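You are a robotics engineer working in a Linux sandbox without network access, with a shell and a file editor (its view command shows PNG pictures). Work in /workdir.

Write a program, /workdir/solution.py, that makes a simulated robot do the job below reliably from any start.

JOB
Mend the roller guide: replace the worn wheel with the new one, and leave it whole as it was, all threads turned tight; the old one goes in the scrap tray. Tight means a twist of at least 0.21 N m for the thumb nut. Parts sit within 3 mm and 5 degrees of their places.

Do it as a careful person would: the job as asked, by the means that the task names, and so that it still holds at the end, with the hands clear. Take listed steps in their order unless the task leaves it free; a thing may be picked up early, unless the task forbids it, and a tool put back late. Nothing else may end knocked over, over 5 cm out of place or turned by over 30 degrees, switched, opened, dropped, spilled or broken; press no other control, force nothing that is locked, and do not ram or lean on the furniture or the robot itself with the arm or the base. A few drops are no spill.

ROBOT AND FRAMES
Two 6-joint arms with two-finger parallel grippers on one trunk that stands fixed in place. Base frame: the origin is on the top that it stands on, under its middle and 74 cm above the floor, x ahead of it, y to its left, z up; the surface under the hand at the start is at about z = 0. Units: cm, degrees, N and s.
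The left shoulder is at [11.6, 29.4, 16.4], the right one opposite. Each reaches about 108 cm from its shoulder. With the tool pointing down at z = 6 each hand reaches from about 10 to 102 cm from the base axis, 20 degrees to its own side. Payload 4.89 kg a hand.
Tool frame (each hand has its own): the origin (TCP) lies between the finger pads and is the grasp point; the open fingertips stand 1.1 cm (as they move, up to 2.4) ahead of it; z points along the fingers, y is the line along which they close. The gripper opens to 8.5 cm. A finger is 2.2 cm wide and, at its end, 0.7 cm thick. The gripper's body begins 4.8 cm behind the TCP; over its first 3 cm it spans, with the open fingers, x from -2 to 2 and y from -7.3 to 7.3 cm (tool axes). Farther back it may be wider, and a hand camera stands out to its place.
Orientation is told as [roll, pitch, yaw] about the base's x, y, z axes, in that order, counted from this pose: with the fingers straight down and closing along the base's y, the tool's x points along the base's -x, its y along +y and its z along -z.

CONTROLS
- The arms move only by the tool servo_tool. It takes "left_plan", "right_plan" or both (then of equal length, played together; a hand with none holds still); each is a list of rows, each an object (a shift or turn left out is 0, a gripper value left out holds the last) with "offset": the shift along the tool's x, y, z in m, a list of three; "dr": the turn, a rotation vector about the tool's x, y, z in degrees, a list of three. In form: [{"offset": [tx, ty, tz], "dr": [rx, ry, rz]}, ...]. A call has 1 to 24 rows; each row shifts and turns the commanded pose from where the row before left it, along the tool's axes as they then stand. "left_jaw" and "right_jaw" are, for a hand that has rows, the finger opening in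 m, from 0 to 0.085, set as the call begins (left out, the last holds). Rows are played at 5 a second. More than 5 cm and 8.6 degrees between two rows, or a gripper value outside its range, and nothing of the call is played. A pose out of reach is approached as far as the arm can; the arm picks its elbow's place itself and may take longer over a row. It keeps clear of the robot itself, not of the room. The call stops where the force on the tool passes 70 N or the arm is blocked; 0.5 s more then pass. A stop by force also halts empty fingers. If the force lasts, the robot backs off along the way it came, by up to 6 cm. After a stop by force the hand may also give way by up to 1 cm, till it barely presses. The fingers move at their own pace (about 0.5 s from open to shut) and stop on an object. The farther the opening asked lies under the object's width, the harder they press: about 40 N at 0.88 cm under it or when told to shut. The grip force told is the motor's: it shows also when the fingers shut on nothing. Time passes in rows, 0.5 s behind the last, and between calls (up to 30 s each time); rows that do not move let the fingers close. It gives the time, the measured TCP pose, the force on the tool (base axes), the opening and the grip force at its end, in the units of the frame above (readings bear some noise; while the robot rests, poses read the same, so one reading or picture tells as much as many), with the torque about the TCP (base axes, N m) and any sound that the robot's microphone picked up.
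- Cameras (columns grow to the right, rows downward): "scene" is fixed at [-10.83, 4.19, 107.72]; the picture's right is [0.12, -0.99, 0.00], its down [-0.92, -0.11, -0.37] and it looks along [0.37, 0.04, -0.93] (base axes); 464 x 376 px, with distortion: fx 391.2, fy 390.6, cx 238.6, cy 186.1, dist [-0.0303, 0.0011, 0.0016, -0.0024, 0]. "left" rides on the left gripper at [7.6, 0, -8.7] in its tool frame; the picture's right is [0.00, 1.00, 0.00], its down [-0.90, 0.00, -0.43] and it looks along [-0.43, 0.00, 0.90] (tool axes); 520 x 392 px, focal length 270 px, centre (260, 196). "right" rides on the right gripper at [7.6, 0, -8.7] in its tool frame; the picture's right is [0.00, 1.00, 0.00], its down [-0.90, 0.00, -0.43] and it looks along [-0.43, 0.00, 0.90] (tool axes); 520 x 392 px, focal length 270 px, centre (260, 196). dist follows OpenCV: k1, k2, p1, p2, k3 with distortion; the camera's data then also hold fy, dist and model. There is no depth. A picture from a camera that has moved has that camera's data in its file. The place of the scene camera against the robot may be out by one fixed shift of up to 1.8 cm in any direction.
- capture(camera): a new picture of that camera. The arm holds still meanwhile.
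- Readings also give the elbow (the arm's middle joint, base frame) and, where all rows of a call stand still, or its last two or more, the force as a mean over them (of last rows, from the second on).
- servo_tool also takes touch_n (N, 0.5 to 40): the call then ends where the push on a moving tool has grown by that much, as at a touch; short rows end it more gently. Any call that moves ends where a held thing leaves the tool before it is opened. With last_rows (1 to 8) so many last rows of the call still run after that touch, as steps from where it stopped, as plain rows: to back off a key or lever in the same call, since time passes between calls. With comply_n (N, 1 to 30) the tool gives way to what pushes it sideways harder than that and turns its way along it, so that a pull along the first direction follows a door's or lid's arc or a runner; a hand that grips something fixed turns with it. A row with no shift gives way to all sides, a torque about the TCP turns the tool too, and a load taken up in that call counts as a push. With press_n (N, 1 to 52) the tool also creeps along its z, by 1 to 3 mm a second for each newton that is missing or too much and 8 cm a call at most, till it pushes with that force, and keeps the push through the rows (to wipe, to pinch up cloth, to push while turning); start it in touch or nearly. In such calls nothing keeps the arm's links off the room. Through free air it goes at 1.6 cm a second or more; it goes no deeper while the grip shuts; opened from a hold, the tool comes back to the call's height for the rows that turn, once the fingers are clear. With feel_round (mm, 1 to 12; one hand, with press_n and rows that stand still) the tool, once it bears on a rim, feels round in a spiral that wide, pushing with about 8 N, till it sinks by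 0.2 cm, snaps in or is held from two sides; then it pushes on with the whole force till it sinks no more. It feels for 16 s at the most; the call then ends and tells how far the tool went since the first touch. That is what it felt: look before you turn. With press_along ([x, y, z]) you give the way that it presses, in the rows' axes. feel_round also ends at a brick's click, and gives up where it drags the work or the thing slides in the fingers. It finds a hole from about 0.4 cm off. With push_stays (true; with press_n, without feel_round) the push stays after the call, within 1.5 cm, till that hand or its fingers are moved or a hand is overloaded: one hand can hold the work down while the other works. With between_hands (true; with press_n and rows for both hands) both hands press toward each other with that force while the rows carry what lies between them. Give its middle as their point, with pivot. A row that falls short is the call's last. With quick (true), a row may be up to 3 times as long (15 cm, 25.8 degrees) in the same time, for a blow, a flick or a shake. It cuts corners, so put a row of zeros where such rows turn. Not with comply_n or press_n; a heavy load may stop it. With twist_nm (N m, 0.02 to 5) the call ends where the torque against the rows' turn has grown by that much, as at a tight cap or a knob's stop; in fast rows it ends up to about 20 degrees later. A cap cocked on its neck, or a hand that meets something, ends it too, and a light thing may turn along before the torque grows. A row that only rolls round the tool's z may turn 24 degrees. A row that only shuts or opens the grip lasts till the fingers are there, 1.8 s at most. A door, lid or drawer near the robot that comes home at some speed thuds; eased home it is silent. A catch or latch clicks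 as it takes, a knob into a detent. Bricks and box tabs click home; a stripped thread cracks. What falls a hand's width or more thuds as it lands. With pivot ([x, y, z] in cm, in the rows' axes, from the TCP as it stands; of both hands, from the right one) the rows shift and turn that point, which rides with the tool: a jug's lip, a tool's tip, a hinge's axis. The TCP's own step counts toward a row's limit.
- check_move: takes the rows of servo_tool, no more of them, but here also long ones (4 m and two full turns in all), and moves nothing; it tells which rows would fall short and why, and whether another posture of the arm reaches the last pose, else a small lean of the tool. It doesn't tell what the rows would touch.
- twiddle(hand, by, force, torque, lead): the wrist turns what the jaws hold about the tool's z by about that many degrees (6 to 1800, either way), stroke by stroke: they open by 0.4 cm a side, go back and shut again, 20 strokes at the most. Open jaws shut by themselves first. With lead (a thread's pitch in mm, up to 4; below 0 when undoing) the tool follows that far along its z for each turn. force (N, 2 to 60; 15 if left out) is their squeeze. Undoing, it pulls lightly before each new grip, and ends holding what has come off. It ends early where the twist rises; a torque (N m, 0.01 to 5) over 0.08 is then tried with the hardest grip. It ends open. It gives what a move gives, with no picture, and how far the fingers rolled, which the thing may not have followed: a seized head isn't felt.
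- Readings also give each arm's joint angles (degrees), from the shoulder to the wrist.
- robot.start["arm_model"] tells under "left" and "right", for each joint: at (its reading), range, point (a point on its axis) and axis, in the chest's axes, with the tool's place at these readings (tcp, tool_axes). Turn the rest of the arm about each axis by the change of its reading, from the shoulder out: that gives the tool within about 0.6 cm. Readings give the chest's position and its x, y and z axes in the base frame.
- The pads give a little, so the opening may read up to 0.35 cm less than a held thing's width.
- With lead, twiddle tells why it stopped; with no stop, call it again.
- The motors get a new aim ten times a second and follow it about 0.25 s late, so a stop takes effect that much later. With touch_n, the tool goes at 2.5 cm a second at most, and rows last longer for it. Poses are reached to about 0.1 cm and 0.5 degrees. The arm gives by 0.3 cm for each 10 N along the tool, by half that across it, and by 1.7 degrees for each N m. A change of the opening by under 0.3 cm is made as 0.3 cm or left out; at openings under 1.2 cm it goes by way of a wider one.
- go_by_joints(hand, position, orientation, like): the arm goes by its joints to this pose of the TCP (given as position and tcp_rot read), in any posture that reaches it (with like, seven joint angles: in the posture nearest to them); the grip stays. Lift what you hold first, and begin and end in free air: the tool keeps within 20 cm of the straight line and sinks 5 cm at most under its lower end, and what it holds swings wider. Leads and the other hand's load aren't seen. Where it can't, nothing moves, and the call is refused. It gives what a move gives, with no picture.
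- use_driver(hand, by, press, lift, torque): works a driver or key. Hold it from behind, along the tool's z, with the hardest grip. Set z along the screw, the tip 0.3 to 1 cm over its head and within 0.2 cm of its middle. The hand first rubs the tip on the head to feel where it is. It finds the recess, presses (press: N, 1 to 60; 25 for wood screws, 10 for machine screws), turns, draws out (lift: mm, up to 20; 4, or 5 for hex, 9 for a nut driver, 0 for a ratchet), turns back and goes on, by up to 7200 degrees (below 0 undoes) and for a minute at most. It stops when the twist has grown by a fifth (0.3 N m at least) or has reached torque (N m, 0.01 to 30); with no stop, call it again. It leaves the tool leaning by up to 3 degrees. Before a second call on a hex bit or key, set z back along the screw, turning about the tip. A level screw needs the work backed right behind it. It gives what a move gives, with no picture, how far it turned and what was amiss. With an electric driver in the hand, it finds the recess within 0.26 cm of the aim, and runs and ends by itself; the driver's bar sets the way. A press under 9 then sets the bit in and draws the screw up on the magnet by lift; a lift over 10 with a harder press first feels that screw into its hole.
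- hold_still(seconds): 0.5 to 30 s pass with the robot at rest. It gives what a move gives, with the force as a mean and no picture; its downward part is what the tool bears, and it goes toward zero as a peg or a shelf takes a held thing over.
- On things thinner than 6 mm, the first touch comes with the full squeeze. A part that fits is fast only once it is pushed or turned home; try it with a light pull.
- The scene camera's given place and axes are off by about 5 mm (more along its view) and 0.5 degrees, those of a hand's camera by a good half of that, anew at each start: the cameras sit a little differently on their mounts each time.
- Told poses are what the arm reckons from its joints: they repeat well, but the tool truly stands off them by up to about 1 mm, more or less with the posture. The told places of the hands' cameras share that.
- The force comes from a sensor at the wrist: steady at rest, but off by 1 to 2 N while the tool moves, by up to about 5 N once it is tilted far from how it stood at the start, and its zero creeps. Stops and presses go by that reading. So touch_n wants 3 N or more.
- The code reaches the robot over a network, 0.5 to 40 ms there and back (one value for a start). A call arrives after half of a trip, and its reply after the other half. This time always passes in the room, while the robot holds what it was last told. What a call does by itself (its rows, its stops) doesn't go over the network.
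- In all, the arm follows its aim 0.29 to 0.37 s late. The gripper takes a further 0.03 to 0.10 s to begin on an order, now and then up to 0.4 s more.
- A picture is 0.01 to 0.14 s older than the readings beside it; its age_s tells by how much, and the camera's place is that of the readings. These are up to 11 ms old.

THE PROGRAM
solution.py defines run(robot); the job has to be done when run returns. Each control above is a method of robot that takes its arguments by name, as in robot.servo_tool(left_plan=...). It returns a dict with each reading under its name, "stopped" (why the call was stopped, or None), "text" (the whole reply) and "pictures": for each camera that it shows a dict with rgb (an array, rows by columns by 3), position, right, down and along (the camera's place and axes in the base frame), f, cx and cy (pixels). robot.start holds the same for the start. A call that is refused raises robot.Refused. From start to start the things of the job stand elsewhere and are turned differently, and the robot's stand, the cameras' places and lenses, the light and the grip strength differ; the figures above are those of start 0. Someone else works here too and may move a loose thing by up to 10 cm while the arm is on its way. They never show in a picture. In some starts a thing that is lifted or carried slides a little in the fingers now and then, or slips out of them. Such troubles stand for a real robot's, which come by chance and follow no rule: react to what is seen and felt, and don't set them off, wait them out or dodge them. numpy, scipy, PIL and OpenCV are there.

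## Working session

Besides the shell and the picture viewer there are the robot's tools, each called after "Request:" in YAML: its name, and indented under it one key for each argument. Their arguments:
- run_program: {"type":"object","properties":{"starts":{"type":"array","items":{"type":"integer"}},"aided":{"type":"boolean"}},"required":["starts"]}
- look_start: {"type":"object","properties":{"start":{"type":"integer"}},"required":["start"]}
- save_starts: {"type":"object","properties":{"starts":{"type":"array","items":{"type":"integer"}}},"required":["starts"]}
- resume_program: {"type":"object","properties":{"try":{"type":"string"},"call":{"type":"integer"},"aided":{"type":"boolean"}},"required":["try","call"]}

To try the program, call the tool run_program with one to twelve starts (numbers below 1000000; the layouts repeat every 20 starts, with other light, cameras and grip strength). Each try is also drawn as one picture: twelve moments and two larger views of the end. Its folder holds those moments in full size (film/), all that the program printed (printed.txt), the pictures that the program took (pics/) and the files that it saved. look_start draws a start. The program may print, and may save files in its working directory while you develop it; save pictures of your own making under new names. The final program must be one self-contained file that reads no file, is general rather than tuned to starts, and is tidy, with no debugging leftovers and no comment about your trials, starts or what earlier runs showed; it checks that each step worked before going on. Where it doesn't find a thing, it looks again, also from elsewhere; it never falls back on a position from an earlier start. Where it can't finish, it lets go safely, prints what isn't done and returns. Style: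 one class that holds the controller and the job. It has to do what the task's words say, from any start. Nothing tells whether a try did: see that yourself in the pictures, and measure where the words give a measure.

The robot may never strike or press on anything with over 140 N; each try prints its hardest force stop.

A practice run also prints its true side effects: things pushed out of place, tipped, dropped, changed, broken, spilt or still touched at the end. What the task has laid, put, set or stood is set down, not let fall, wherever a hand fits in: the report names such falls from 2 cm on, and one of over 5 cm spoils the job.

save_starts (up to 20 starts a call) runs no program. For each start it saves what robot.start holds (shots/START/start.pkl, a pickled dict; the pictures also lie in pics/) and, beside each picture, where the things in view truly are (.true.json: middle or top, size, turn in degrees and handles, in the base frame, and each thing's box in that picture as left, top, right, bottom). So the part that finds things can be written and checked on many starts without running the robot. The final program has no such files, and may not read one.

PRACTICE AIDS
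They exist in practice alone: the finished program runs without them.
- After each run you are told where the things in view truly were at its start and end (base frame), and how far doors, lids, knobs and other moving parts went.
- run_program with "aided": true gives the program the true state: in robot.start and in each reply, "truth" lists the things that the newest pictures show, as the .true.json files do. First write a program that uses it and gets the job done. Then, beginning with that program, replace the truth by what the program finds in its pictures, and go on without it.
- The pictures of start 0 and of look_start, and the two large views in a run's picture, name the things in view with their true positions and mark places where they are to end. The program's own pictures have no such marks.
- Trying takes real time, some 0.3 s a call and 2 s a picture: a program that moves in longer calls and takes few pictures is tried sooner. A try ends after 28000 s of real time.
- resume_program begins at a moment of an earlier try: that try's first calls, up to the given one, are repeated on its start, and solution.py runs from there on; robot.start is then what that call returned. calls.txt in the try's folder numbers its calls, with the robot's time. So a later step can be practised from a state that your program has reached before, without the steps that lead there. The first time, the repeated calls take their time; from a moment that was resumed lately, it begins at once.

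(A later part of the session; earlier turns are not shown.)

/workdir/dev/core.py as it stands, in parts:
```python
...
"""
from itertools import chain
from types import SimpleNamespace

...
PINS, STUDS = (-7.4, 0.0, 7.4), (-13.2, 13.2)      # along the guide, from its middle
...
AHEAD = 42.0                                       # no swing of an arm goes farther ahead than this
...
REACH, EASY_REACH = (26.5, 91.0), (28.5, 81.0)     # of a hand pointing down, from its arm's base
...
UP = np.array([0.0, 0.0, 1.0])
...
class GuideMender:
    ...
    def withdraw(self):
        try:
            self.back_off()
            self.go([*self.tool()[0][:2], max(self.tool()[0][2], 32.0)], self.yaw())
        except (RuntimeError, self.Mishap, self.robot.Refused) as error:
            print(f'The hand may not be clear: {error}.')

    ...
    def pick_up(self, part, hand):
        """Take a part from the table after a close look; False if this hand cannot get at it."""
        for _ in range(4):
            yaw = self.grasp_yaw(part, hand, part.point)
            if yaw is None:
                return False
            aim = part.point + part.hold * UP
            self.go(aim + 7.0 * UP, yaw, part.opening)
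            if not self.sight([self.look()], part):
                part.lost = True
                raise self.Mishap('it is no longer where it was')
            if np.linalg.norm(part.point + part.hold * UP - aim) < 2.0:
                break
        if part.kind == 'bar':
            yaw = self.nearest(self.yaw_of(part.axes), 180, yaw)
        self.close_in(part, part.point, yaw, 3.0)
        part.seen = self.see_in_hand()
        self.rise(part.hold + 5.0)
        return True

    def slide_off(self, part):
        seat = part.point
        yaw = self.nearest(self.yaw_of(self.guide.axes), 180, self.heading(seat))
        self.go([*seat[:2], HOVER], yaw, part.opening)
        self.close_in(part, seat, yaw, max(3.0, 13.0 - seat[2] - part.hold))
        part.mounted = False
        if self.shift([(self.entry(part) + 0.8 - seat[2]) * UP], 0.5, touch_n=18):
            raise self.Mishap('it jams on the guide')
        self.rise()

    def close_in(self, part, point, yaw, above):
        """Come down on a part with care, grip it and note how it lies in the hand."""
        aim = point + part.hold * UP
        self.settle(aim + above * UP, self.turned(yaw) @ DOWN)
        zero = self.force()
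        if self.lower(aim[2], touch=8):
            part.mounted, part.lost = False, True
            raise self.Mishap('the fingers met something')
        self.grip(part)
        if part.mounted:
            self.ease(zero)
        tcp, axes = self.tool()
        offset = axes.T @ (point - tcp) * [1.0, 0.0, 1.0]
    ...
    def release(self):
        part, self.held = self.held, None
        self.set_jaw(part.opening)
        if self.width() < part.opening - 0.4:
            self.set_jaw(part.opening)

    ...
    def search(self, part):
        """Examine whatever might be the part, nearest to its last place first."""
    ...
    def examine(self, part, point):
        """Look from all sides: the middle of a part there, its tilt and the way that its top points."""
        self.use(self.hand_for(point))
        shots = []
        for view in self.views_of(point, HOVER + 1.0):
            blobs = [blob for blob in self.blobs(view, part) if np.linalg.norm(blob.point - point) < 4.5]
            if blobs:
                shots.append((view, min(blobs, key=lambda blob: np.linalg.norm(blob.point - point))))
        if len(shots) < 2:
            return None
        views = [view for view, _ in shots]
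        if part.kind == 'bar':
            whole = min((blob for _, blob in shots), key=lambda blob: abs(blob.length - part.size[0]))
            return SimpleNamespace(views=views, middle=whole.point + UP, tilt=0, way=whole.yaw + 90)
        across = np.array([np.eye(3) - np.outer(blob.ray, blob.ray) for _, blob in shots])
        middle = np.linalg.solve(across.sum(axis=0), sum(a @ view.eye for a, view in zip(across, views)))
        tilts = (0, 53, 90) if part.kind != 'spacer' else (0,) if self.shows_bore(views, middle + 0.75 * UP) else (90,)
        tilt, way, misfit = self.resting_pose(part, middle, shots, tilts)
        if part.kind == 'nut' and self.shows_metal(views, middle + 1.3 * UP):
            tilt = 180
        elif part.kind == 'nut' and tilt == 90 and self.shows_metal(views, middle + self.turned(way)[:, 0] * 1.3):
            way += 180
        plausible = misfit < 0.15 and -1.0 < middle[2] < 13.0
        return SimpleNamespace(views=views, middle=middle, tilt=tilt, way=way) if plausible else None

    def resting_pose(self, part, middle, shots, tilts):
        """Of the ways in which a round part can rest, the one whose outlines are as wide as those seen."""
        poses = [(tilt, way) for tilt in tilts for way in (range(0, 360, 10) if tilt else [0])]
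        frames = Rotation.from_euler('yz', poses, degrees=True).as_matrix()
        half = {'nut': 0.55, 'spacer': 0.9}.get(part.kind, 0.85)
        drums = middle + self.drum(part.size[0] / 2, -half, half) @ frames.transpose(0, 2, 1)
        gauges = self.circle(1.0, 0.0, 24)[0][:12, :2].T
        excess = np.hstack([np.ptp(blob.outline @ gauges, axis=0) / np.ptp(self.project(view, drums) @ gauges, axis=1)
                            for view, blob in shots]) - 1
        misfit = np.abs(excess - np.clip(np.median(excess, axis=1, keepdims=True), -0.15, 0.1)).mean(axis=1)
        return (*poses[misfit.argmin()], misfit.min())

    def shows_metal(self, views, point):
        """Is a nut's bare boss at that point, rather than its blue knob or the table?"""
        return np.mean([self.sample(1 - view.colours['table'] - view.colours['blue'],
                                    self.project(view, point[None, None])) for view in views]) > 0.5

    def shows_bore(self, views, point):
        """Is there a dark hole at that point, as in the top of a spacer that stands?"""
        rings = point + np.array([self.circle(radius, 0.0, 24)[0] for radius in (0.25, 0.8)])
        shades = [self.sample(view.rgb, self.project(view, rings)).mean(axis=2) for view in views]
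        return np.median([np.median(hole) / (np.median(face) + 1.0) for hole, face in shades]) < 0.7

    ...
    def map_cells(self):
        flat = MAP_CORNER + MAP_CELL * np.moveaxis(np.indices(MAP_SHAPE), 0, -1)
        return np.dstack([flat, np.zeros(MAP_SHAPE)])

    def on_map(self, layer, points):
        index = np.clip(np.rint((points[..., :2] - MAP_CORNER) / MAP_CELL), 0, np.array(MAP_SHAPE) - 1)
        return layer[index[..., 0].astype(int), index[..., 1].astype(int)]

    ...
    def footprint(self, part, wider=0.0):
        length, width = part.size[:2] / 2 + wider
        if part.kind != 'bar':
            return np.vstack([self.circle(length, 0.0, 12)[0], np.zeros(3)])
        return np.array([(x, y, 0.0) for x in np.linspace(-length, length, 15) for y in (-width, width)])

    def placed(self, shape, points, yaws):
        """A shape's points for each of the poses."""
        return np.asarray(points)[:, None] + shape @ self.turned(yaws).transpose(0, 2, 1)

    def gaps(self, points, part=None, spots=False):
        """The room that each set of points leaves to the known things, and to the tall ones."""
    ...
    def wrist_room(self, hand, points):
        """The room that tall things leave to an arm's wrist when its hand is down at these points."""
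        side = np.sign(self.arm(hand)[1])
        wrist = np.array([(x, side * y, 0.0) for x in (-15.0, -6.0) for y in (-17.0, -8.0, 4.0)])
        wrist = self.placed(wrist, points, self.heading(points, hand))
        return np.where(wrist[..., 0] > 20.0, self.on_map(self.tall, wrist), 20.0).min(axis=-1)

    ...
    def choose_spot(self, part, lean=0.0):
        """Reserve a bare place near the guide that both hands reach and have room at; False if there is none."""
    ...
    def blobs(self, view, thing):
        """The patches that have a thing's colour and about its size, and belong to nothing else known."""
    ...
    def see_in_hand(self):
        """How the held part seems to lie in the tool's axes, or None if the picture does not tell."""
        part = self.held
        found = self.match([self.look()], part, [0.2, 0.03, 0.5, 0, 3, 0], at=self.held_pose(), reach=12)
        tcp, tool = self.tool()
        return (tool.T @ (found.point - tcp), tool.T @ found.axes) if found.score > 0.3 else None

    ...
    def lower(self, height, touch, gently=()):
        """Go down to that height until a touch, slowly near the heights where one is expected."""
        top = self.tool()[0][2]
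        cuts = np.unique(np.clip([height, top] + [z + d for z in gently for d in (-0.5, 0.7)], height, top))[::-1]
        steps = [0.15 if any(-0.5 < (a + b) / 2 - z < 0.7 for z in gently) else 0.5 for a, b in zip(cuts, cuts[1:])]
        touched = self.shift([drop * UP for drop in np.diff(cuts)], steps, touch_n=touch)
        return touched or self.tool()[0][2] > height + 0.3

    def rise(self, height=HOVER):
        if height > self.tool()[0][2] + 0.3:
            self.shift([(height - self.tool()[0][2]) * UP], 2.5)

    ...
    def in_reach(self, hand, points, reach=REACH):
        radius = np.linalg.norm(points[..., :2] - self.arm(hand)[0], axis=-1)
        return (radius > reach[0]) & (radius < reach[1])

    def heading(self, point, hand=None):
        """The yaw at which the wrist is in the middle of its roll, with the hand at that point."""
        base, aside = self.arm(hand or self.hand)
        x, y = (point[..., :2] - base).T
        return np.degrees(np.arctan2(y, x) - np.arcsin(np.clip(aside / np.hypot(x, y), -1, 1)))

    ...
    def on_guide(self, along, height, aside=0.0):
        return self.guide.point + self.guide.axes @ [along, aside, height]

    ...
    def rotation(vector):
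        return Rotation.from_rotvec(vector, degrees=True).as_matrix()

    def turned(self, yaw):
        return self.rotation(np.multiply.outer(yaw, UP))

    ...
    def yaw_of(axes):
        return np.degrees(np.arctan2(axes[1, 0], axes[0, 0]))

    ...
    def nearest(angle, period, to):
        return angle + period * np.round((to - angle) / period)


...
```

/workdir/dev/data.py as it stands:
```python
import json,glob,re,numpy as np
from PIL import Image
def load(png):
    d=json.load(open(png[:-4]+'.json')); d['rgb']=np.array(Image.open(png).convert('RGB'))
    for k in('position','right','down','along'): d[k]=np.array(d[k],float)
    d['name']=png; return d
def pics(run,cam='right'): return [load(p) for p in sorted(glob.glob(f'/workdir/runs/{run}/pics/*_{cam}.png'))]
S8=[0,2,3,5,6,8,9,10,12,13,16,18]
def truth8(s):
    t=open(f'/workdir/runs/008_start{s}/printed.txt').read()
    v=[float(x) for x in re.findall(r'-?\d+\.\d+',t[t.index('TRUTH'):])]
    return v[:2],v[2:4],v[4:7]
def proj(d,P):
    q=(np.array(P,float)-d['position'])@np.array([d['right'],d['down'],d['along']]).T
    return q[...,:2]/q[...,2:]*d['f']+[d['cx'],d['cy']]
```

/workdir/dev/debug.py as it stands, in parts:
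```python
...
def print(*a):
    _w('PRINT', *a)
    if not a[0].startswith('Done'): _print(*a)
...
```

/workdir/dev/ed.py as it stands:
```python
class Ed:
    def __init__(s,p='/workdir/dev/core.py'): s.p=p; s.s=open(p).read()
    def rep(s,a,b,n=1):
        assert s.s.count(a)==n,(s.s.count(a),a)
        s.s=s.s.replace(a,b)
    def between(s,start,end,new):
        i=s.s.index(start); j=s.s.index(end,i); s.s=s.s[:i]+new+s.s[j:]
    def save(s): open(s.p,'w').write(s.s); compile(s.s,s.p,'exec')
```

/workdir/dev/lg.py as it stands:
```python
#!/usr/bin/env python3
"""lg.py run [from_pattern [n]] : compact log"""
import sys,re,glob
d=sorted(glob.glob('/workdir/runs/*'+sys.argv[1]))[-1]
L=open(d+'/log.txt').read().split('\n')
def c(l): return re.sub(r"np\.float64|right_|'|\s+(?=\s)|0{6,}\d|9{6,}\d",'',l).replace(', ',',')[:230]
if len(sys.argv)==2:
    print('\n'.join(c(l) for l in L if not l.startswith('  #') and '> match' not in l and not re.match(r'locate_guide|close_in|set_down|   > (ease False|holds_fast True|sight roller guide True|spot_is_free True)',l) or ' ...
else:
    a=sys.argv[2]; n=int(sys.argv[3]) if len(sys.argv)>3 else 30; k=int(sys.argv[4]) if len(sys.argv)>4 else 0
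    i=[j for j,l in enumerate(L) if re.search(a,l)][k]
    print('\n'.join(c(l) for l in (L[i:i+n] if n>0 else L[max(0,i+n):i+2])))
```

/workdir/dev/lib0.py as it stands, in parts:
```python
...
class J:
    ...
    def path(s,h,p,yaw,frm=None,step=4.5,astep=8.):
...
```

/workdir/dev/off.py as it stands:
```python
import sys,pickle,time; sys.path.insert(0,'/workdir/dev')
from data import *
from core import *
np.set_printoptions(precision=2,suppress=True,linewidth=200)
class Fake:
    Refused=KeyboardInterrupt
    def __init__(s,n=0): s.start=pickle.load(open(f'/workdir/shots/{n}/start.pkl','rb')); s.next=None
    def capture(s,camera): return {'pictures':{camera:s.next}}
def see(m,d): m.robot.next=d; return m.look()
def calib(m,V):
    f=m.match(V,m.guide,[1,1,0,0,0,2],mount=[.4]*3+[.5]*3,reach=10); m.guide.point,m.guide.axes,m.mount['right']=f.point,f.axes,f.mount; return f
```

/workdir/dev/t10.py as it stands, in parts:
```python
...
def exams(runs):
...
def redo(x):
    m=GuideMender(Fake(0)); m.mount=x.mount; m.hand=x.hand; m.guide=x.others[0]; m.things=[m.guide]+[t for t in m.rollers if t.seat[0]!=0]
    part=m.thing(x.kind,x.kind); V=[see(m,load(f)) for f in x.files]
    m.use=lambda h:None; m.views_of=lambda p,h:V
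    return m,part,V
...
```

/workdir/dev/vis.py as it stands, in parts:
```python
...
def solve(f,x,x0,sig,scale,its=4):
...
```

```bash
cd /workdir/dev; grep -a -E '# 178[1-9] |# 179[0-9] ' ../runs/020_start69/log.txt | cut -c1-420 | sed -e 's/F \[.*\] w/ w/' | head -20; grep -a -E '^ *178[1-4]\b' ../runs/020_start69/calls.txt | cut -c1-400; python lg.py 020_start69 '# 1730 ' 30 | grep -v '> match' | cut -c1-130
```

```text
  # 1781 2432.4 l 3  [38.95, -36.33, 27.37] [0.3, 0.2, 164.0]  w 8.47 0.1  
  # 1782 2433.3 l 24  [39.5, -35.74, 28.12] [0.4, 0.2, 164.5]  w 8.47 0.0  
  # 1783 2434.2 l 24  [39.6, -35.78, 28.1] [0.4, 0.3, 165.3]  w 8.47 0.1  
  # 1784 2435.2 l 7  [39.53, -35.91, 28.15] [0.9, 0.2, 165.8]  w 8.47 0.0  
  # 1785 2436.1 l 1  [39.56, -35.9, 28.14] [0.9, 0.2, 165.8]  w 8.47 0.1  
  # 1786 2437.0 l 1 {'left_jaw': 0.085} [39.56, -35.9, 28.13] [0.9, 0.2, 165.8]  w 8.47 0.0  
  # 1787 2438.0 l 1  [39.51, -35.81, 28.35] [0.7, 0.4, 165.8]  w 8.47 0.1  
  # 1788 2438.9 l 24  [40.62, -34.63, 29.58] [0.6, 0.4, 167.3]  w 8.47 0.1  
  # 1789 2439.8 l 24  [40.8, -34.69, 29.53] [0.7, 0.5, 168.2]  w 8.47 0.1  
  # 1790 2440.7 l 6  [40.72, -34.78, 29.51] [0.9, 0.6, 168.7]  w 8.47 0.0  
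  # 1791 2441.6 l 1  [40.72, -34.78, 29.51] [0.9, 0.6, 168.7]  w 8.47 0.0  
  # 1792 2442.5 l 1 {'left_jaw': 0.085} [40.72, -34.78, 29.51] [0.9, 0.6, 168.7]  w 8.47 0.0  
  # 1793 2443.5 l 1  [40.63, -34.72, 29.7] [0.8, 0.6, 168.6]  w 8.47 0.1  
  # 1794 2449.0 l 24  [41.9, 55.11, 42.73] [0.2, -0.3, -46.6]  w 8.47 0.1  
  # 1795 2454.5 l 24  [-18.17, 79.92, 58.41] [-0.2, 0.1, 125.9]  w 8.47 0.1  
  # 1796 2456.2 l 5  [-27.08, 64.83, 61.99] [-0.1, -0.2, 164.6]  w 8.47 0.1  
  # 1797 2457.1 l 1  [-27.08, 64.85, 61.98] [0.1, -0.1, 164.6]  w 8.47 0.0  
  # 1798 2462.6 r 24  [41.94, -48.41, 35.88] [0.0, -0.1, -59.1]  w 8.51 0.2  
  # 1799 2466.3 r 15  [26.65, 4.58, 20.96] [-0.1, -0.2, 1.0]  w 8.51 0.1  
1781 2432.4 s servo_tool
1782 2433.3 s servo_tool
1783 2434.2 s servo_tool
1784 2435.2 s servo_tool
 # 1730 capture
 > resting_pose (90,220,(0.14516721408613545))
 > examine spacer [36.09 9.68 0. ] (array([36. ,9.61,1.28]),90,220,4) TRUE [([36.0,9.7,1.1],90,-49.0)]
set_upright spacer view 
 # 1731 check every row is in reach
 # 1732 2345.8 r 24 {jaw: 0.04} [36.05,11.98,22.07] [0.2,0.3,94.7] F [0.1,0.8,0.3] T [-0.08,0.03,0.03] w 3.99 0.0 
 # 1733 2349.7 r 16 {jaw: 0.04} [35.99,9.58,16.47] [0.0,-0.1,-143.1] F [0.5,0.1,0.6] T [0.02,0.06,0.01] w 3.99 0.0 
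 # 1734 2350.6 r 1 [35.98,9.58,16.46] [0.0,-0.1,-143.1] F [0.33,0.02,0.52] T [0.01,0.07,0.02] w 3.99 0.0 
 # 1735 2356.1 r 24 {touch_n: 6} [35.95,9.54,4.72] [0.0,-0.1,-143.1] F [-0.5,0.5,0.6] T [-0.06,-0.08,0.01] w 3.99 0.1 
 # 1736 2357.6 r 4 {touch_n: 6} [35.94,9.55,2.75] [0.0,-0.1,-143.1] F [-0.1,0.6,0.9] T [-0.08,-0.02,0.0] w 3.99 0.0 
 # 1737 2358.9 r 1 {jaw: (0.011)} [35.94,9.54,2.74] [0.0,-0.1,-143.1] F [-0.22,0.79,0.78] T [-0.13,-0.07,-0.02] w 2.2 32.0 
 # 1738 2361.6 r 10 {touch_n: 18} [35.92,9.52,7.78] [0.0,-0.1,-143.1] F [0.2,0.6,-0.4] T [-0.06,0.01,0.0] w 2.2 32.0 
park 55.0 
 > choose_spot spacer (array([ 34.,-35.,0.]),(-13.685186579329924))
 # 1739 check every row is in reach
 # 1740 2362.8 r 2 [35.91,9.56,15.43] [0.0,-0.1,-143.1] F [-0.1,0.6,-0.8] T [-0.06,-0.01,-0.01] w 2.2 32.5 
 # 1741 2368.3 r 24 [38.05,-28.2,12.15] [0.0,0.0,32.2] F [-0.5,1.1,0.1] T [-0.15,-0.06,-0.01] w 2.2 32.2 
 # 1742 2370.2 r 6 [33.81,-34.93,6.91] [0.2,-0.1,-13.7] F [0.8,1.2,0.1] T [-0.14,0.11,0.01] w 2.2 32.6 
 # 1743 2371.1 r 1 [33.82,-34.92,6.92] [0.2,-0.1,-13.7] F [0.81,1.28,0.12] T [-0.16,0.12,0.01] w 2.2 32.0 
 # 1744 2373.6 r 9 [33.92,-34.92,6.97] [-0.3,55.1,-14.1] F [-2.3,2.9,4.04] T [-0.33,-0.6,0.32] w 2.2 32.3 
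 # 1745 2374.9 r 3 [33.8,-34.98,6.96] [-0.3,55.1,-14.1] F [-1.95,2.66,3.62] T [-0.3,-0.6,0.29] w 2.2 31.5 
 # 1746 2376.2 r 3 [33.81,-34.92,6.89] [-0.3,55.1,-14.1] F [-2.39,2.57,4.14] T [-0.33,-0.67,0.29] w 2.2 32.0 
set_down 0.0 
 # 1747 2380.6 r 24 {touch_n: 4} [33.74,-34.93,2.3] [-0.2,55.1,-14.0] F [-1.4,2.6,5.7] T [-0.32,-0.62,0.27] w 2.2 32.1 STOP 
 # 1748 2381.7 r 1 {jaw: 0.04} [33.74,-34.92,2.29] [-0.2,55.1,-14.0] F [-1.48,2.67,4.67] T [-0.34,-0.64,0.29] w 4.07 0.0 
 # 1749 2383.0 r 3 [33.72,-34.88,7.91] [-0.2,55.0,-14.0] F [-2.0,2.9,3.4] T [-0.32,-0.57,0.31] w 4.07 0.0 
 # 1750 2385.5 r 9 [33.73,-34.91,7.91] [0.3,0.1,-13.8] F [0.32,0.79,-0.25] T [-0.09,0.02,0.01] w 4.07 0.1 
 # 1751 2386.8 r 3 [33.73,-34.91,7.91] [0.3,0.1,-13.8] F [0.18,0.67,-0.27] T [-0.11,0.05,0.01] w 4.07 0.2 
 # 1752 2388.1 r 3 [33.72,-34.9,7.9] [-0.3,-0.3,-14.3] F [0.16,1.1,-0.4] T [-0.11,0.02,0.0] w 4.07 0.0 
 # 1753 2389.4 r 3 [33.73,-34.9,7.9] [-0.2,0.2,-13.8] F [0.05,0.7,-0.03] T [-0.09,0.03,0.0] w 4.07 0.1 
```

```bash
cd /workdir/dev; cat t10.py; python - <<'E'
import glob,re
rows=[]
for d in sorted(glob.glob('/workdir/runs/01[345]*')+glob.glob('/workdir/runs/020*')):
    L=open(d+'/log.txt').read().split('\n')
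    for i,l in enumerate(L):
        if '> examine' in l:
            m=re.search(r'resting_pose.*\((\S+), (\S+), np.float64\((.*?)\)\)',L[i-1])
            if m:
                kind=l.split('examine ')[1].split(' [')[0]
                rows.append((kind.replace(' 1','').replace(' 2','').replace('upper ','').replace('new ',''),float(m.group(3)),'TRUE []' not in l,d[-11:],l.split('] ',1)[1][:60] if float(m.group(3))<0.25 and 'TRUE []' in l else ''))
for k in sorted({r[0] for r in rows}):
    print(k,'true',sorted(round(r[1],2) for r in rows if r[0]==k and r[2])[-14:])
    print(k,'false',sorted(round(r[1],2) for r in rows if r[0]==k and not r[2])[:40])
E
```

```text
from off import *
import glob,json,cv2
def exams(runs):
    for run in sorted(sum([glob.glob(f'/workdir/runs/{r}_*') for r in runs],[])):
        try: E=pickle.load(open(run+'/exam.pkl','rb'))
        except FileNotFoundError: continue
        T=pickle.load(open(run+'/truth.pkl','rb'))
        F=sorted((f for f in glob.glob(run+'/pics/*.png') if 'scene' not in f and not f.split('/')[-1].startswith('000')),key=lambda f:int(f.split('/')[-1].split('_')[0]))
        assert len(F)==len(T),(len(F),len(T))
        k=0
        for kind,point,cams,hand,mount,near,others in E:
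            if not cams: continue
            while not np.array_equal([t[5] for t in T[k:k+len(cams)]],cams): k+=1
            yield SimpleNamespace(run=run[14:],n=T[k][0],kind=kind,point=point,files=F[k:k+len(cams)],hand=hand,mount=mount,near=near,others=others)
            k+=1
def redo(x):
    m=GuideMender(Fake(0)); m.mount=x.mount; m.hand=x.hand; m.guide=x.others[0]; m.things=[m.guide]+[t for t in m.rollers if t.seat[0]!=0]
    part=m.thing(x.kind,x.kind); V=[see(m,load(f)) for f in x.files]
    m.use=lambda h:None; m.views_of=lambda p,h:V
    return m,part,V
if __name__=='__main__':
    tiles=[]; seen=set()
    for x in exams(['013','014','015']):
        if x.kind!='spacer' or len(x.near)!=1 or x.near[0][0][2]>3: continue
        key=(x.run,tuple(x.near[0][0]))
        if key in seen: continue
        seen.add(key)
        m,part,V=redo(x); lie=m.examine(part,x.point); c,t,y=x.near[0]; rings=lie and lie.middle+0.75*UP+np.array([m.circle(r,0.,24)[0] for r in (.25,.8)]); print(lie and np.array([(lambda s:np.median(s[0])/(1+np.median(s[1])))(m.sample(v.rgb,m.project(v,rings)).mean(axis=2)) for v in lie.views]),end=' ')
        ok=lie and (lie.tilt==0)==(t in (0,180))
        print(x.run,x.n,c,t,y,'->',lie and (lie.middle,lie.tilt,lie.way,len(lie.views)),'' if ok else 'WRONG')
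        if not ok:
            row=[]
            for v in V:
                u=m.project(v,np.array(c)); im=cv2.resize(v.rgb.astype(np.uint8),None,fx=3,fy=3,interpolation=cv2.INTER_CUBIC)
                for b in m.blobs(v,part): cv2.polylines(im,[np.int32(b.outline*3+1)],True,(255,255,0),1)
                row.append(cv2.getRectSubPix(im,(150,150),(float(u[0]*3),float(u[1]*3))))
            while len(row)<4: row.append(0*row[0])
            im=np.hstack(row); cv2.putText(im,f'{x.run} {x.n} {t}',(2,12),0,0.45,(255,255,0),1); tiles.append(im)
    if len(tiles)%2: tiles.append(0*tiles[0])
    Image.fromarray(np.vstack([np.hstack(tiles[i:i+2]) for i in range(0,len(tiles),2)])).save('m.png')
spacer true [0.18, 0.21, 0.21, 0.22, 0.22, 0.22, 0.23, 0.24, 0.25, 0.25, 0.28, 0.31, 0.31, 0.32]
spacer false [0.02, 0.04, 0.04, 0.05, 0.09, 0.1, 0.12, 0.12, 0.12, 0.13, 0.13, 0.13, 0.13, 0.13, 0.14, 0.14, 0.14, 0.14, 0.15, 0.15, 0.16, 0.16, 0.16, 0.16, 0.16, 0.17, 0.17, 0.17, 0.17, 0.17, 0.17, 0.18, 0.18, 0.18, 0.18, 0.18, 0.18, 0.18, 0.18, 0.19]
thumb nut true [0.05, 0.06, 0.06, 0.06, 0.06, 0.06, 0.07, 0.07, 0.08, 0.08, 0.08, 0.09, 0.1, 0.1]
thumb nut false []
wheel true [0.03, 0.03, 0.03, 0.03, 0.03, 0.03, 0.03, 0.03, 0.03, 0.04, 0.04, 0.04, 0.04, 0.04]
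wheel false [0.01, 0.01, 0.01, 0.02, 0.02, 0.02, 0.03, 0.04, 0.07, 0.07]
worn wheel true [0.05, 0.06, 0.06, 0.06, 0.07, 0.07, 0.07, 0.07, 0.07, 0.08, 0.08, 0.1, 0.13, 0.14]
worn wheel false [0.01, 0.05, 0.05, 0.06, 0.06, 0.08, 0.08]
```

```bash
cd /workdir/dev; cat > t11.py <<'E'
from t10 import *
rows=[]
for x in exams(['013','014','015','020']):
    if x.kind!='spacer': continue
    m,part,V=redo(x)
    shots=[]
    for v in V:
        B=[b for b in m.blobs(v,part) if np.linalg.norm(b.point-x.point)<4.5]
        if B: shots.append((v,min(B,key=lambda b:np.linalg.norm(b.point-x.point))))
    if len(shots)<2: 
        if any(c[0][2]<3 for c in x.near): print('MISSED',x.run,x.n,len(V),len(shots),x.near)
        continue
    views=[v for v,_ in shots]
    A=np.array([np.eye(3)-np.outer(b.ray,b.ray) for _,b in shots])
    mid=np.linalg.solve(A.sum(0),sum(a@v.eye for a,v in zip(A,views)))
    res=max(np.linalg.norm(a@(mid-v.eye)) for a,v in zip(A,views))
    tilts=(0,) if m.shows_bore(views,mid+.75*UP) else (90,)
    t,w,mis=m.resting_pose(part,mid,shots,tilts)
    true=[c for c in x.near if np.linalg.norm((np.array(c[0])-mid)[:2])<1.2]
    loc=(mid-m.guide.point)@m.guide.axes
    dpin=min(np.hypot(loc[0]-a,loc[1]) for a in PINS+STUDS)
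    rows.append((bool(true),x.run,x.n,len(V),len(shots),round(res,2),round(mid[2],1),round(mis,2),round(dpin,1),loc.round(1)[:2].tolist(),true and true[0][0][2]))
pickle.dump(rows,open('/tmp/sp.pkl','wb'))
print(len(rows))
E
python t11.py; python - <<'E'
import pickle
R=pickle.load(open('/tmp/sp.pkl','rb'))
f=lambda r:' '.join(str(v) for v in r[1:])
T=[r for r in R if r[0]]
print('TRUE',len(T)); 
for r in sorted(T,key=lambda r:-r[7])[:22]: print(f(r))
print('max res',sorted((r[5],r[4],r[-1]) for r in T if r[-1]<3)[-8:])
F=[r for r in R if not r[0] and r[7]<0.26 and -1<r[6]<13]
print('FALSE',len(F))
for r in sorted([r for r in F if r[8]>1.5],key=lambda r:r[5])[:30]: print(f(r))
E
```

```text
139
TRUE 58
013_start13 1077 4 4 2.99 -0.5 0.34 4.0 [-1.5, -3.7] 0.9
013_start13 1193 4 4 2.93 -0.4 0.31 4.0 [-1.6, -3.7] 0.9
013_start13 985 4 4 2.9 -0.4 0.29 4.0 [-1.5, -3.7] 0.9
015_start49 538 4 2 0.15 3.4 0.25 4.8 [-12.4, -4.7] 2.4
015_start49 439 4 2 0.62 1.7 0.23 4.2 [-12.7, -4.1] 2.4
013_start12 955 4 2 1.01 0.6 0.17 2.1 [0.6, 2.0] 5.0
020_start69 741 4 4 0.18 1.5 0.16 9.6 [4.9, -9.3] 1.1
020_start69 1488 4 4 0.07 1.3 0.16 9.6 [5.0, -9.3] 1.1
020_start69 544 4 4 0.13 1.4 0.15 9.6 [4.9, -9.3] 1.1
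020_start69 894 4 4 0.13 1.3 0.15 9.6 [5.0, -9.3] 1.1
020_start69 1017 4 4 0.14 1.3 0.15 9.6 [4.9, -9.3] 1.1
020_start69 1266 4 4 0.17 1.3 0.15 9.6 [4.9, -9.3] 1.1
020_start69 1715 4 4 0.11 1.3 0.15 9.7 [4.9, -9.3] 1.1
015_start49 682 4 2 1.06 1.2 0.14 3.8 [-12.6, -3.7] 2.4
015_start49 858 4 4 0.04 1.2 0.14 10.7 [-15.0, -10.6] 1.1
015_start49 963 4 4 0.1 1.2 0.14 10.7 [-15.1, -10.5] 1.1
013_start0 933 4 3 0.36 1.6 0.13 4.4 [-0.6, 4.3] 1.1
013_start0 966 4 3 0.38 1.5 0.13 4.4 [-0.6, 4.4] 1.1
015_start49 757 4 4 0.08 1.1 0.13 10.7 [-15.0, -10.5] 1.1
015_start49 998 4 4 0.07 1.2 0.13 10.7 [-15.1, -10.5] 1.1
015_start49 893 4 4 0.06 1.1 0.12 10.7 [-15.0, -10.5] 1.1
015_start49 928 4 4 0.1 1.2 0.12 10.6 [-15.1, -10.5] 1.1
max res [(np.float64(0.36), 3, 1.1), (np.float64(0.38), 3, 1.1), (np.float64(0.62), 2, 2.4), (np.float64(1.06), 2, 2.4), (np.float64(1.55), 4, 0.9), (np.float64(2.9), 4, 0.9), (np.float64(2.93), 4, 0.9), (np.float64(2.99), 4, 0.9)]
FALSE 74
015_start54 616 4 2 0.0 1.5 0.21 2.4 [-0.4, -2.4] []
013_start17 981 3 3 0.05 1.1 0.04 10.1 [-16.9, 9.3] []
013_start12 1095 4 3 0.08 1.0 0.02 10.8 [0.2, 10.8] []
015_start44 435 4 4 0.08 1.2 0.04 8.8 [6.3, -8.8] []
013_start17 1019 4 4 0.11 1.3 0.05 7.7 [-1.9, 7.4] []
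013_start17 954 4 4 0.12 1.2 0.09 13.0 [0.8, 13.0] []
015_start44 396 4 4 0.13 1.5 0.1 15.9 [1.2, -15.9] []
013_start2 960 4 2 0.24 4.9 0.21 3.4 [-2.3, -2.4] []
015_start54 452 4 3 0.38 1.2 0.22 2.7 [-0.1, -2.7] []
015_start49 465 4 2 0.39 -0.9 0.24 3.1 [8.9, -2.7] []
013_start17 917 4 3 0.55 2.4 0.22 2.5 [-0.9, -2.3] []
015_start54 600 4 3 0.59 1.4 0.25 2.6 [0.1, -2.6] []
015_start49 552 4 2 1.44 5.0 0.22 2.4 [-0.6, -2.4] []
013_start2 1014 4 2 1.65 6.7 0.19 1.9 [-1.3, -1.3] []
015_start53 330 4 2 1.67 4.9 0.19 1.6 [-1.2, -1.0] []
013_start2 821 4 2 1.83 6.2 0.23 1.9 [-1.6, -1.1] []
013_start2 915 4 2 1.83 5.0 0.19 1.8 [11.6, 0.8] []
020_start69 821 4 2 1.86 -0.4 0.14 2.0 [11.7, 1.3] []
015_start49 670 4 3 1.93 4.2 0.22 2.2 [-0.4, -2.1] []
020_start69 1155 4 2 1.95 -0.5 0.15 2.1 [11.7, 1.4] []
020_start69 1404 4 2 1.96 -0.7 0.14 2.1 [11.7, 1.5] []
013_start12 827 3 3 2.12 1.3 0.24 1.6 [-13.7, 1.6] []
015_start49 509 4 3 2.14 4.0 0.21 2.2 [1.2, -1.9] []
015_start49 568 4 4 2.24 3.1 0.23 2.7 [0.2, -2.7] []
013_start13 1290 4 3 2.64 5.3 0.16 1.9 [-1.1, -1.6] []
015_start53 410 4 4 2.66 4.0 0.18 1.6 [0.1, -1.6] []
013_start13 1158 4 4 3.14 1.7 0.15 3.1 [-0.9, -3.0] []
013_start17 929 4 4 3.14 2.7 0.22 2.4 [-2.3, -0.7] []
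015_start49 620 4 3 4.07 -0.4 0.18 2.1 [11.6, -1.3] []
```

```bash
cd /workdir/dev; cp core.py core_v5.py; cat > /tmp/e6.py <<'E'
import sys; sys.path.insert(0,'/workdir/dev')
from ed import Ed
e=Ed()
e.between("        views = [view for view, _ in shots]\n        if part.kind == 'bar':", "    def resting_pose", '''        if part.kind == 'bar':
            whole = min((blob for _, blob in shots), key=lambda blob: abs(blob.length - part.size[0]))
            return SimpleNamespace(views=[view for view, _ in shots], middle=whole.point + UP, tilt=0,
                                   way=whole.yaw + 90)
        middle, misses = self.crossing(shots)
        if len(shots) > 3 and misses.max() > 0.3 * part.size[0]:
            shots = min(map(list, combinations(shots, 3)), key=lambda three: self.crossing(three)[1].max())
            middle, misses = self.crossing(shots)
        views = [view for view, _ in shots]
        tilts = (0, 53, 90) if part.kind != 'spacer' else (0,) if self.shows_bore(views, middle + 0.75 * UP) else (90,)
        tilt, way, misfit = self.resting_pose(part, middle, shots, tilts)
        if part.kind == 'nut' and self.shows_metal(views, middle + 1.3 * UP):
            tilt = 180
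        elif part.kind == 'nut' and tilt == 90 and self.shows_metal(views, middle + self.turned(way)[:, 0] * 1.3):
            way += 180
        posts = [self.on_guide(along, middle[2]) for along in PINS + STUDS if along != part.seat[0]]
        plausible = (misfit + 0.22 * misses.max() / part.size[0] < 0.2 and -1.0 < middle[2] < 13.0
                     and (part.kind != 'spacer' or np.linalg.norm(posts - middle, axis=1).min() > 1.5))
        return SimpleNamespace(views=views, middle=middle, tilt=tilt, way=way) if plausible else None

    @staticmethod
    def crossing(shots):
        """The point where the lines of sight to some patches cross, and by how much each misses it."""
        across = np.array([np.eye(3) - np.outer(blob.ray, blob.ray) for _, blob in shots])
        eyes = np.array([view.eye for view, _ in shots])
        middle = np.linalg.solve(across.sum(axis=0), np.einsum('nij,nj->i', across, eyes))
        return middle, np.linalg.norm(np.einsum('nij,nj->ni', across, middle - eyes), axis=1)

''')
e.rep("from itertools import chain\n","from itertools import chain, combinations\n")
e.save()
E
python /tmp/e6.py; cat off.py | head -30; cat > t12.py <<'E'
from t10 import *
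from collections import Counter
C=Counter()
for x in exams(['013','014','015','020']):
    if x.kind=='bar': continue
    m,part,V=redo(x); part.seat=(0.0,4.1)
    m.things=x.others
    info={}
    rp=m.resting_pose; cr=m.crossing
    def rp2(*a): r=rp(*a); info['mis']=round(r[2],2); info['mid']=a[1].round(1); info['n']=len(a[2]); info['res']=round(cr(a[2])[1].max(),2); return r
    m.resting_pose=rp2
    lie=m.examine(part,x.point)
    true=[c for c in x.near if np.linalg.norm((np.array(c[0])-x.point)[:2])<3.0 and not (x.kind in('spacer','wheel') and c[0][2] in (3.0,5.0,7.0))]
    if true:
        ok=lie is not None and np.linalg.norm((lie.middle-true[0][0])[:2])<1.2
        C[x.kind,'true',ok]+=1
        if not ok: print('MISS',x.run,x.n,x.kind,true,info,lie and lie.middle)
    else:
        C[x.kind,'none',lie is not None]+=1
        if lie: print('extra',x.run,x.n,x.kind,x.near,info,((lie.middle-m.guide.point)@m.guide.axes).round(1))
print(C)
E
python t12.py
```

```text
import sys,pickle,time; sys.path.insert(0,'/workdir/dev')
from data import *
from core import *
np.set_printoptions(precision=2,suppress=True,linewidth=200)
class Fake:
    Refused=KeyboardInterrupt
    def __init__(s,n=0): s.start=pickle.load(open(f'/workdir/shots/{n}/start.pkl','rb')); s.next=None
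    def capture(s,camera): return {'pictures':{camera:s.next}}
def see(m,d): m.robot.next=d; return m.look()
def calib(m,V):
    f=m.match(V,m.guide,[1,1,0,0,0,2],mount=[.4]*3+[.5]*3,reach=10); m.guide.point,m.guide.axes,m.mount['right']=f.point,f.axes,f.mount; return f
extra 013_start12 1095 spacer [] {'mis': np.float64(0.02), 'mid': array([10.6,  0.3,  1. ]), 'n': 3, 'res': np.float64(0.08)} [ 0.2 10.8  1. ]
extra 013_start12 1135 worn wheel [] {'mis': np.float64(0.08), 'mid': array([29.8,  0.5, -0.5]), 'n': 4, 'res': np.float64(0.65)} [ 0.4 -8.4 -0.5]
extra 013_start13 1158 spacer [([31.2, 4.2, 0.9], 0, 138.0)] {'mis': np.float64(0.13), 'mid': array([30.8,  4.8, -0.2]), 'n': 3, 'res': np.float64(0.64)} [-0.2 -4.3 -0.2]
extra 013_start13 1392 spacer [] {'mis': np.float64(0.14), 'mid': array([26.7,  4.9,  6.2]), 'n': 3, 'res': np.float64(0.25)} [-0.1 -0.2  6.2]
extra 013_start13 1422 spacer [] {'mis': np.float64(0.15), 'mid': array([26.8,  4.8,  6.1]), 'n': 2, 'res': np.float64(0.24)} [-0.2 -0.2  6.1]
extra 013_start13 1455 spacer [] {'mis': np.float64(0.16), 'mid': array([26.7,  4.9,  6.2]), 'n': 2, 'res': np.float64(0.25)} [-0.2 -0.1  6.2]
MISS 013_start14 168 nut [([25.3, -3.3, 10.6], 0, -88.0)] {} None
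MISS 013_start14 303 nut [([25.3, -3.3, 10.6], 0, -89.0)] {} None
MISS 013_start14 434 nut [([25.3, -3.4, 10.6], 0, -90.0)] {} None
MISS 013_start14 565 nut [([25.3, -3.4, 10.6], 0, -90.0)] {} None
MISS 013_start14 696 nut [([25.3, -3.4, 10.6], 0, -91.0)] {} None
MISS 013_start14 829 nut [([25.3, -3.4, 10.6], 0, -91.0)] {} None
MISS 013_start14 960 nut [([25.4, -3.4, 10.6], 0, -92.0)] {} None
MISS 013_start17 184 nut [([30.1, -13.2, 10.6], 0, -57.0)] {} None
extra 013_start17 879 wheel [] {'mis': np.float64(0.01), 'mid': array([41.6, 23.5,  1.6]), 'n': 4, 'res': np.float64(0.11)} [ 23.5 -10.1   1.6]
extra 013_start17 954 spacer [] {'mis': np.float64(0.09), 'mid': array([18.5,  0.7,  1.2]), 'n': 4, 'res': np.float64(0.12)} [ 0.8 13.   1.2]
extra 013_start17 981 spacer [] {'mis': np.float64(0.04), 'mid': array([ 22.2, -17. ,   1.1]), 'n': 3, 'res': np.float64(0.05)} [-16.9   9.3   1.1]
extra 013_start17 1019 spacer [] {'mis': np.float64(0.05), 'mid': array([24.1, -1.9,  1.3]), 'n': 4, 'res': np.float64(0.11)} [-1.9  7.4  1.3]
extra 013_start17 1059 worn wheel [] {'mis': np.float64(0.06), 'mid': array([22.2, -6.8,  0.7]), 'n': 4, 'res': np.float64(0.74)} [-6.8  9.4  0.7]
extra 013_start17 1093 worn wheel [] {'mis': np.float64(0.08), 'mid': array([20.7,  0.8, -0. ]), 'n': 4, 'res': np.float64(0.69)} [ 0.9 10.8 -0. ]
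extra 013_start17 1134 worn wheel [] {'mis': np.float64(0.05), 'mid': array([ 34.4, -32.9,   1.3]), 'n': 3, 'res': np.float64(0.37)} [-32.9  -2.8   1.3]
extra 013_start2 1501 worn wheel [] {'mis': np.float64(0.05), 'mid': array([ 20. , -17. ,   0.1]), 'n': 3, 'res': np.float64(0.52)} [-21.9  11.4   0.1]
MISS 013_start4 725 nut [([25.2, 17.6, 10.6], 0, -47.0)] {} None
MISS 015_start42 242 nut [([31.5, 18.2, 11.4], 0, 58.0)] {} None
MISS 015_start42 272 nut [([31.5, 18.2, 11.4], 0, 58.0)] {} None
extra 015_start44 396 spacer [] {'mis': np.float64(0.1), 'mid': array([42.2,  6.1,  1.5]), 'n': 4, 'res': np.float64(0.13)} [  1.2 -15.9   1.5]
extra 015_start44 435 spacer [] {'mis': np.float64(0.04), 'mid': array([35.1, 11.2,  1.2]), 'n': 4, 'res': np.float64(0.08)} [ 6.3 -8.8  1.2]
extra 015_start44 506 wheel [] {'mis': np.float64(0.07), 'mid': array([21.1, 11.9,  3.4]), 'n': 4, 'res': np.float64(0.62)} [7.  5.3 3.4]
extra 015_start44 543 wheel [] {'mis': np.float64(0.02), 'mid': array([ 19.8, -18.3,   1.8]), 'n': 2, 'res': np.float64(0.06)} [-23.3   6.5   1.8]
extra 015_start44 634 wheel [] {'mis': np.float64(0.01), 'mid': array([41.6,  4.2,  1.5]), 'n': 4, 'res': np.float64(0.07)} [ -0.7 -15.3   1.5]
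extra 015_start44 672 wheel [] {'mis': np.float64(0.01), 'mid': array([39.7,  4.1,  1.5]), 'n': 4, 'res': np.float64(0.07)} [ -0.8 -13.3   1.5]
MISS 015_start45 766 wheel [([15.7, 16.3, 1.1], 0, -54.0)] {} None
extra 015_start45 808 wheel [] {'mis': np.float64(0.07), 'mid': array([ 30.9, -27.3,   1.6]), 'n': 3, 'res': np.float64(0.53)} [-37.1  -9.2   1.6]
MISS 015_start45 1139 wheel [([15.8, 16.4, 1.1], 0, -54.0)] {} None
MISS 015_start45 1165 wheel [([12.8, 11.6, 1.1], 0, -137.0)] {} None
MISS 015_start45 1215 wheel [([15.8, 16.4, 1.1], 0, -54.0)] {} None
MISS 015_start45 1241 wheel [([12.8, 11.6, 1.1], 0, -137.0)] {} None
MISS 015_start45 1287 wheel [([15.8, 16.4, 1.1], 0, -54.0)] {} None
MISS 015_start45 1313 wheel [([12.8, 11.6, 1.1], 0, -137.0)] {} None
MISS 015_start45 1372 wheel [([12.8, 11.6, 1.1], 0, -137.0)] {} None
MISS 015_start45 1435 wheel [([12.8, 11.6, 1.1], 0, -137.0)] {} None
MISS 015_start45 1498 wheel [([12.8, 11.6, 1.1], 0, -137.0)] {} None
MISS 015_start49 439 spacer [([28.9, -8.6, 2.4], 0, -116.0)] {'mis': np.float64(0.23), 'mid': array([28.7, -8. ,  1.7]), 'n': 2, 'res': np.float64(0.62)} None
MISS 015_start49 538 spacer [([28.9, -8.6, 2.4], 0, -116.0)] {'mis': np.float64(0.25), 'mid': array([29.4, -7.8,  3.4]), 'n': 2, 'res': np.float64(0.15)} None
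MISS 015_start49 586 spacer [([28.9, -8.6, 2.4], 0, -116.0)] {'mis': np.float64(0.3), 'mid': array([27.3, -8.6,  3.5]), 'n': 2, 'res': np.float64(0.68)} None
MISS 015_start49 682 spacer [([28.9, -8.6, 2.4], 0, -116.0)] {'mis': np.float64(0.14), 'mid': array([28.3, -8. ,  1.2]), 'n': 2, 'res': np.float64(1.06)} None
extra 015_start53 271 wheel [] {'mis': np.float64(0.02), 'mid': array([34.6, -3. ,  1.8]), 'n': 4, 'res': np.float64(0.08)} [-7.8 -8.2  1.8]
extra 015_start53 618 wheel [] {'mis': np.float64(0.03), 'mid': array([34.2, 11. ,  1.8]), 'n': 4, 'res': np.float64(0.16)} [ 6.2 -7.8  1.8]
extra 015_start53 729 wheel [] {'mis': np.float64(0.02), 'mid': array([44.4,  1.1,  1.6]), 'n': 4, 'res': np.float64(0.07)} [ -3.7 -18.    1.6]
extra 015_start57 637 worn wheel [] {'mis': np.float64(0.01), 'mid': array([ 46.4, -28.3,   1.1]), 'n': 4, 'res': np.float64(0.17)} [-28.4 -15.    1.1]
MISS 020_start74 655 worn wheel [([26.5, 10.0, 3.0], 0, -90.0)] {} None
Counter({('spacer', 'none', False): 200, ('nut', 'true', np.True_): 190, ('nut', 'none', False): 60, ('spacer', 'true', np.True_): 53, ('wheel', 'true', np.True_): 48, ('worn wheel', 'true', np.True_): 28, ('nut', 'true', False): 11, ('spacer', 'none', True): 10, ('wheel', 'true', False): 10, ('wheel', 'none', True): 9, ('worn wheel', 'none', True): 6, ('wheel', 'none', False): 6, ('spacer', 'true', False): 4, ('worn wheel', 'none', False): 1, ('worn wheel', 'true', False): 1})
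```

```bash
cd /workdir/dev; cat > /tmp/e7.py <<'E'
import sys; sys.path.insert(0,'/workdir/dev')
from ed import Ed
e=Ed()
e.rep('''        finger = ((half + 0.8, -2.4), (half + 1.6, 0.0), (min(half + 3.2, 7.3), 2.4), (7.3, 4.8), (3.5, 4.8))
''','''        finger = ((half, -2.4), (half + 0.8, -2.4), (half + 1.6, 0.0), (min(half + 3.2, 7.3), 2.4), (7.3, 4.8),
                  (3.5, 4.8))
''')
# remember grasps that met something
e.rep('''        self.close_in(part, part.point, yaw, 3.0)
        part.seen = self.see_in_hand()
''','''        part.tried.append((aim, yaw))
        self.close_in(part, part.point, yaw, 3.0)
        part.seen, part.tried = self.see_in_hand(), []
''')
e.rep('''                 + 0.6 * np.isclose(self.nearest(yaws, 360, lie), lie))
''','''                 + 0.6 * np.isclose(self.nearest(yaws, 360, lie), lie))
        for at, failed in part.tried:
            merit -= 3.0 * (np.linalg.norm(at - aim) < 1.5) * (np.abs(self.nearest(yaws, 180, failed) - failed) < 25)
''')
e.between("    def choose_spot","    def hand_for",'''    def choose_spot(self, part, lean=0.0):
        """Reserve a bare place with room for the hand, near the guide and best in reach of both; False if none."""
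        cells = self.map_cells()[::3, ::3].reshape(-1, 3)
        cells = cells[self.on_map(self.bare, cells) & (cells[:, 0] > 11.0) & (cells[:, 0] < AHEAD + 5.0)]
        wrists = cells + 0.4 * lean * self.turned(self.heading(cells))[:, :, 0]
        cells = cells[self.in_reach(self.hand, cells, EASY_REACH)
                      & self.in_reach(self.hand if lean else 'right', wrists, EASY_REACH)]
        across = self.yaw_of(self.guide.axes)
        cost = np.abs((cells - self.on_guide(*part.seat)) @ self.guide.axes) @ [0.08, 0.05, 0.0]
        cost += 0.25 * np.maximum(-self.wrist_room('right', cells), 0.0)
        cost += (1.0 if part.lost else 20.0) * ~self.in_reach('left', cells, EASY_REACH)
        body = self.body(None, part.opening) @ self.rotation([0.0, lean, 0.0]).T + part.hold * UP
        any_way = np.vstack([body, body @ self.turned(90.0)]) if part.lost and not lean else body
        turns = across + np.arange(-90, 91, 15 if part.kind == 'bar' else 45)
        best = (-np.inf, None)
        for yaws in [self.heading(cells)] if lean else np.outer(turns, np.ones(len(cells))):
            foot, rooms = self.placed(self.footprint(part, 0.8), cells, yaws), []
            for hand, spots in ((body, False), (any_way, True)):
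                near, tall = self.gaps(foot, part, spots)
                rooms.append(np.minimum.reduce([near - 1.2, tall,
                                                *self.gaps(self.placed(hand, cells, yaws), part, spots)]))
            merit = np.minimum(rooms[1], 8.0 if part.lost else 2.5) - 5.0 * (rooms[1] < 0.3) - cost
            merit -= np.abs(yaws - across) / 300
            merit[~self.on_map(self.bare, foot).all(axis=1) | (rooms[0] < 0.3)] = -np.inf
            if merit.max(initial=-np.inf) > best[0]:
                best = (merit.max(), (cells[merit.argmax()], yaws[merit.argmax()]))
        part.spot = best[1]
        return part.spot is not None

''')
e.rep('''        return 'left' if self.in_reach('left', point) and not self.in_reach('right', point, EASY_REACH) else 'right'
''','''        right_does = self.in_reach('right', point, np.mean([REACH, EASY_REACH], axis=0))
        return 'right' if right_does or not self.in_reach('left', point) else 'left'
''')
e.between("    def withdraw","    # ------------------------------------------------------------------ taking",'''    def withdraw(self):
        """End with the hand empty and high; a part that finds no place is set down where the hand is."""
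        for step in (self.back_off, self.let_go):
            try:
                step()
            except (RuntimeError, self.Mishap, self.robot.Refused) as error:
                print(f'While withdrawing: {error}.')

    def let_go(self):
        if self.held:
            self.lower(self.held.hold - 0.5, touch=4)
            self.release()
        self.rise(32.0)

''')
e.save()
E
python /tmp/e7.py; awk 'length>120{print FILENAME": "FNR": "length}' core.py; cat t7.py | head -30
```

```text
from off import *
import cv2
tiles=[]
for s in S8:
    m=GuideMender(Fake(s)); P=pics(f'008_start{s}')
    wanted=[m.guide,m.tray,m.new]
    for d in P:
        if d['position'][2]>38:
            v=see(m,d); wanted=[t for t in wanted if not m.sight([v],t)]
        else: see(m,d)
    if wanted: print(s,'missing',[t.name for t in wanted]); continue
    above=m.rollers[3:5]
    m.map_tall_things(); out=[]
    t0=time.time()
    img=np.dstack([m.bare*120+40]*3).astype(np.uint8); img[m.tall<0]=(0,0,160)
    img=cv2.resize(img,None,fx=2,fy=2,interpolation=0)
    def px(p): q=(np.array(p)[...,:2]-MAP_CORNER)/MAP_CELL*2; return np.int32(q[...,::-1])
    def box(t,p,a,c):
        l,w=t.size[:2]/2; Q=np.array([[l,w,0],[l,-w,0],[-l,-w,0],[-l,w,0]])@a.T+p
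        cv2.polylines(img,[px(Q)],True,c,1)
    for t in (m.guide,m.tray,m.new): box(t,t.point,t.axes,(255,255,255))
    for p in [m.bar]+above+m.nuts:
        try:
            m.choose_spot(p); box(p,p.spot[0],m.turned(p.spot[1]),(0,255,255))
            out.append('%s(%.0f,%.0f)w%.0f'%(p.kind,*p.spot[0][:2],m.wrist_room('right',p.spot[0][None])[0]))
        except RuntimeError as e: out.append(str(e))
    m.new.seat=(0,1.9); m.nuts[0].lost=True; m.nuts[0].point=np.array([0,0,0.]); ok=m.choose_spot(m.nuts[0],55.0); out.append(('lean',ok and m.nuts[0].spot[0][:2]))
    print(s,m.new.point[:2],m.tray.point[:2],round(m.yaw_of(m.tray.axes)),m.guide.point[:2],round(m.yaw_of(m.guide.axes)),out,round(time.time()-t0,1))
    img=img[::-1,::-1].copy(); cv2.putText(img,str(s),(5,20),0,0.7,(255,255,0),2); tiles.append(img[60:340,40:480] if 0 else img[50:380,50:470])
    cv2.putText(tiles[-1],str(s),(5,20),0,0.7,(255,255,0),2)
```

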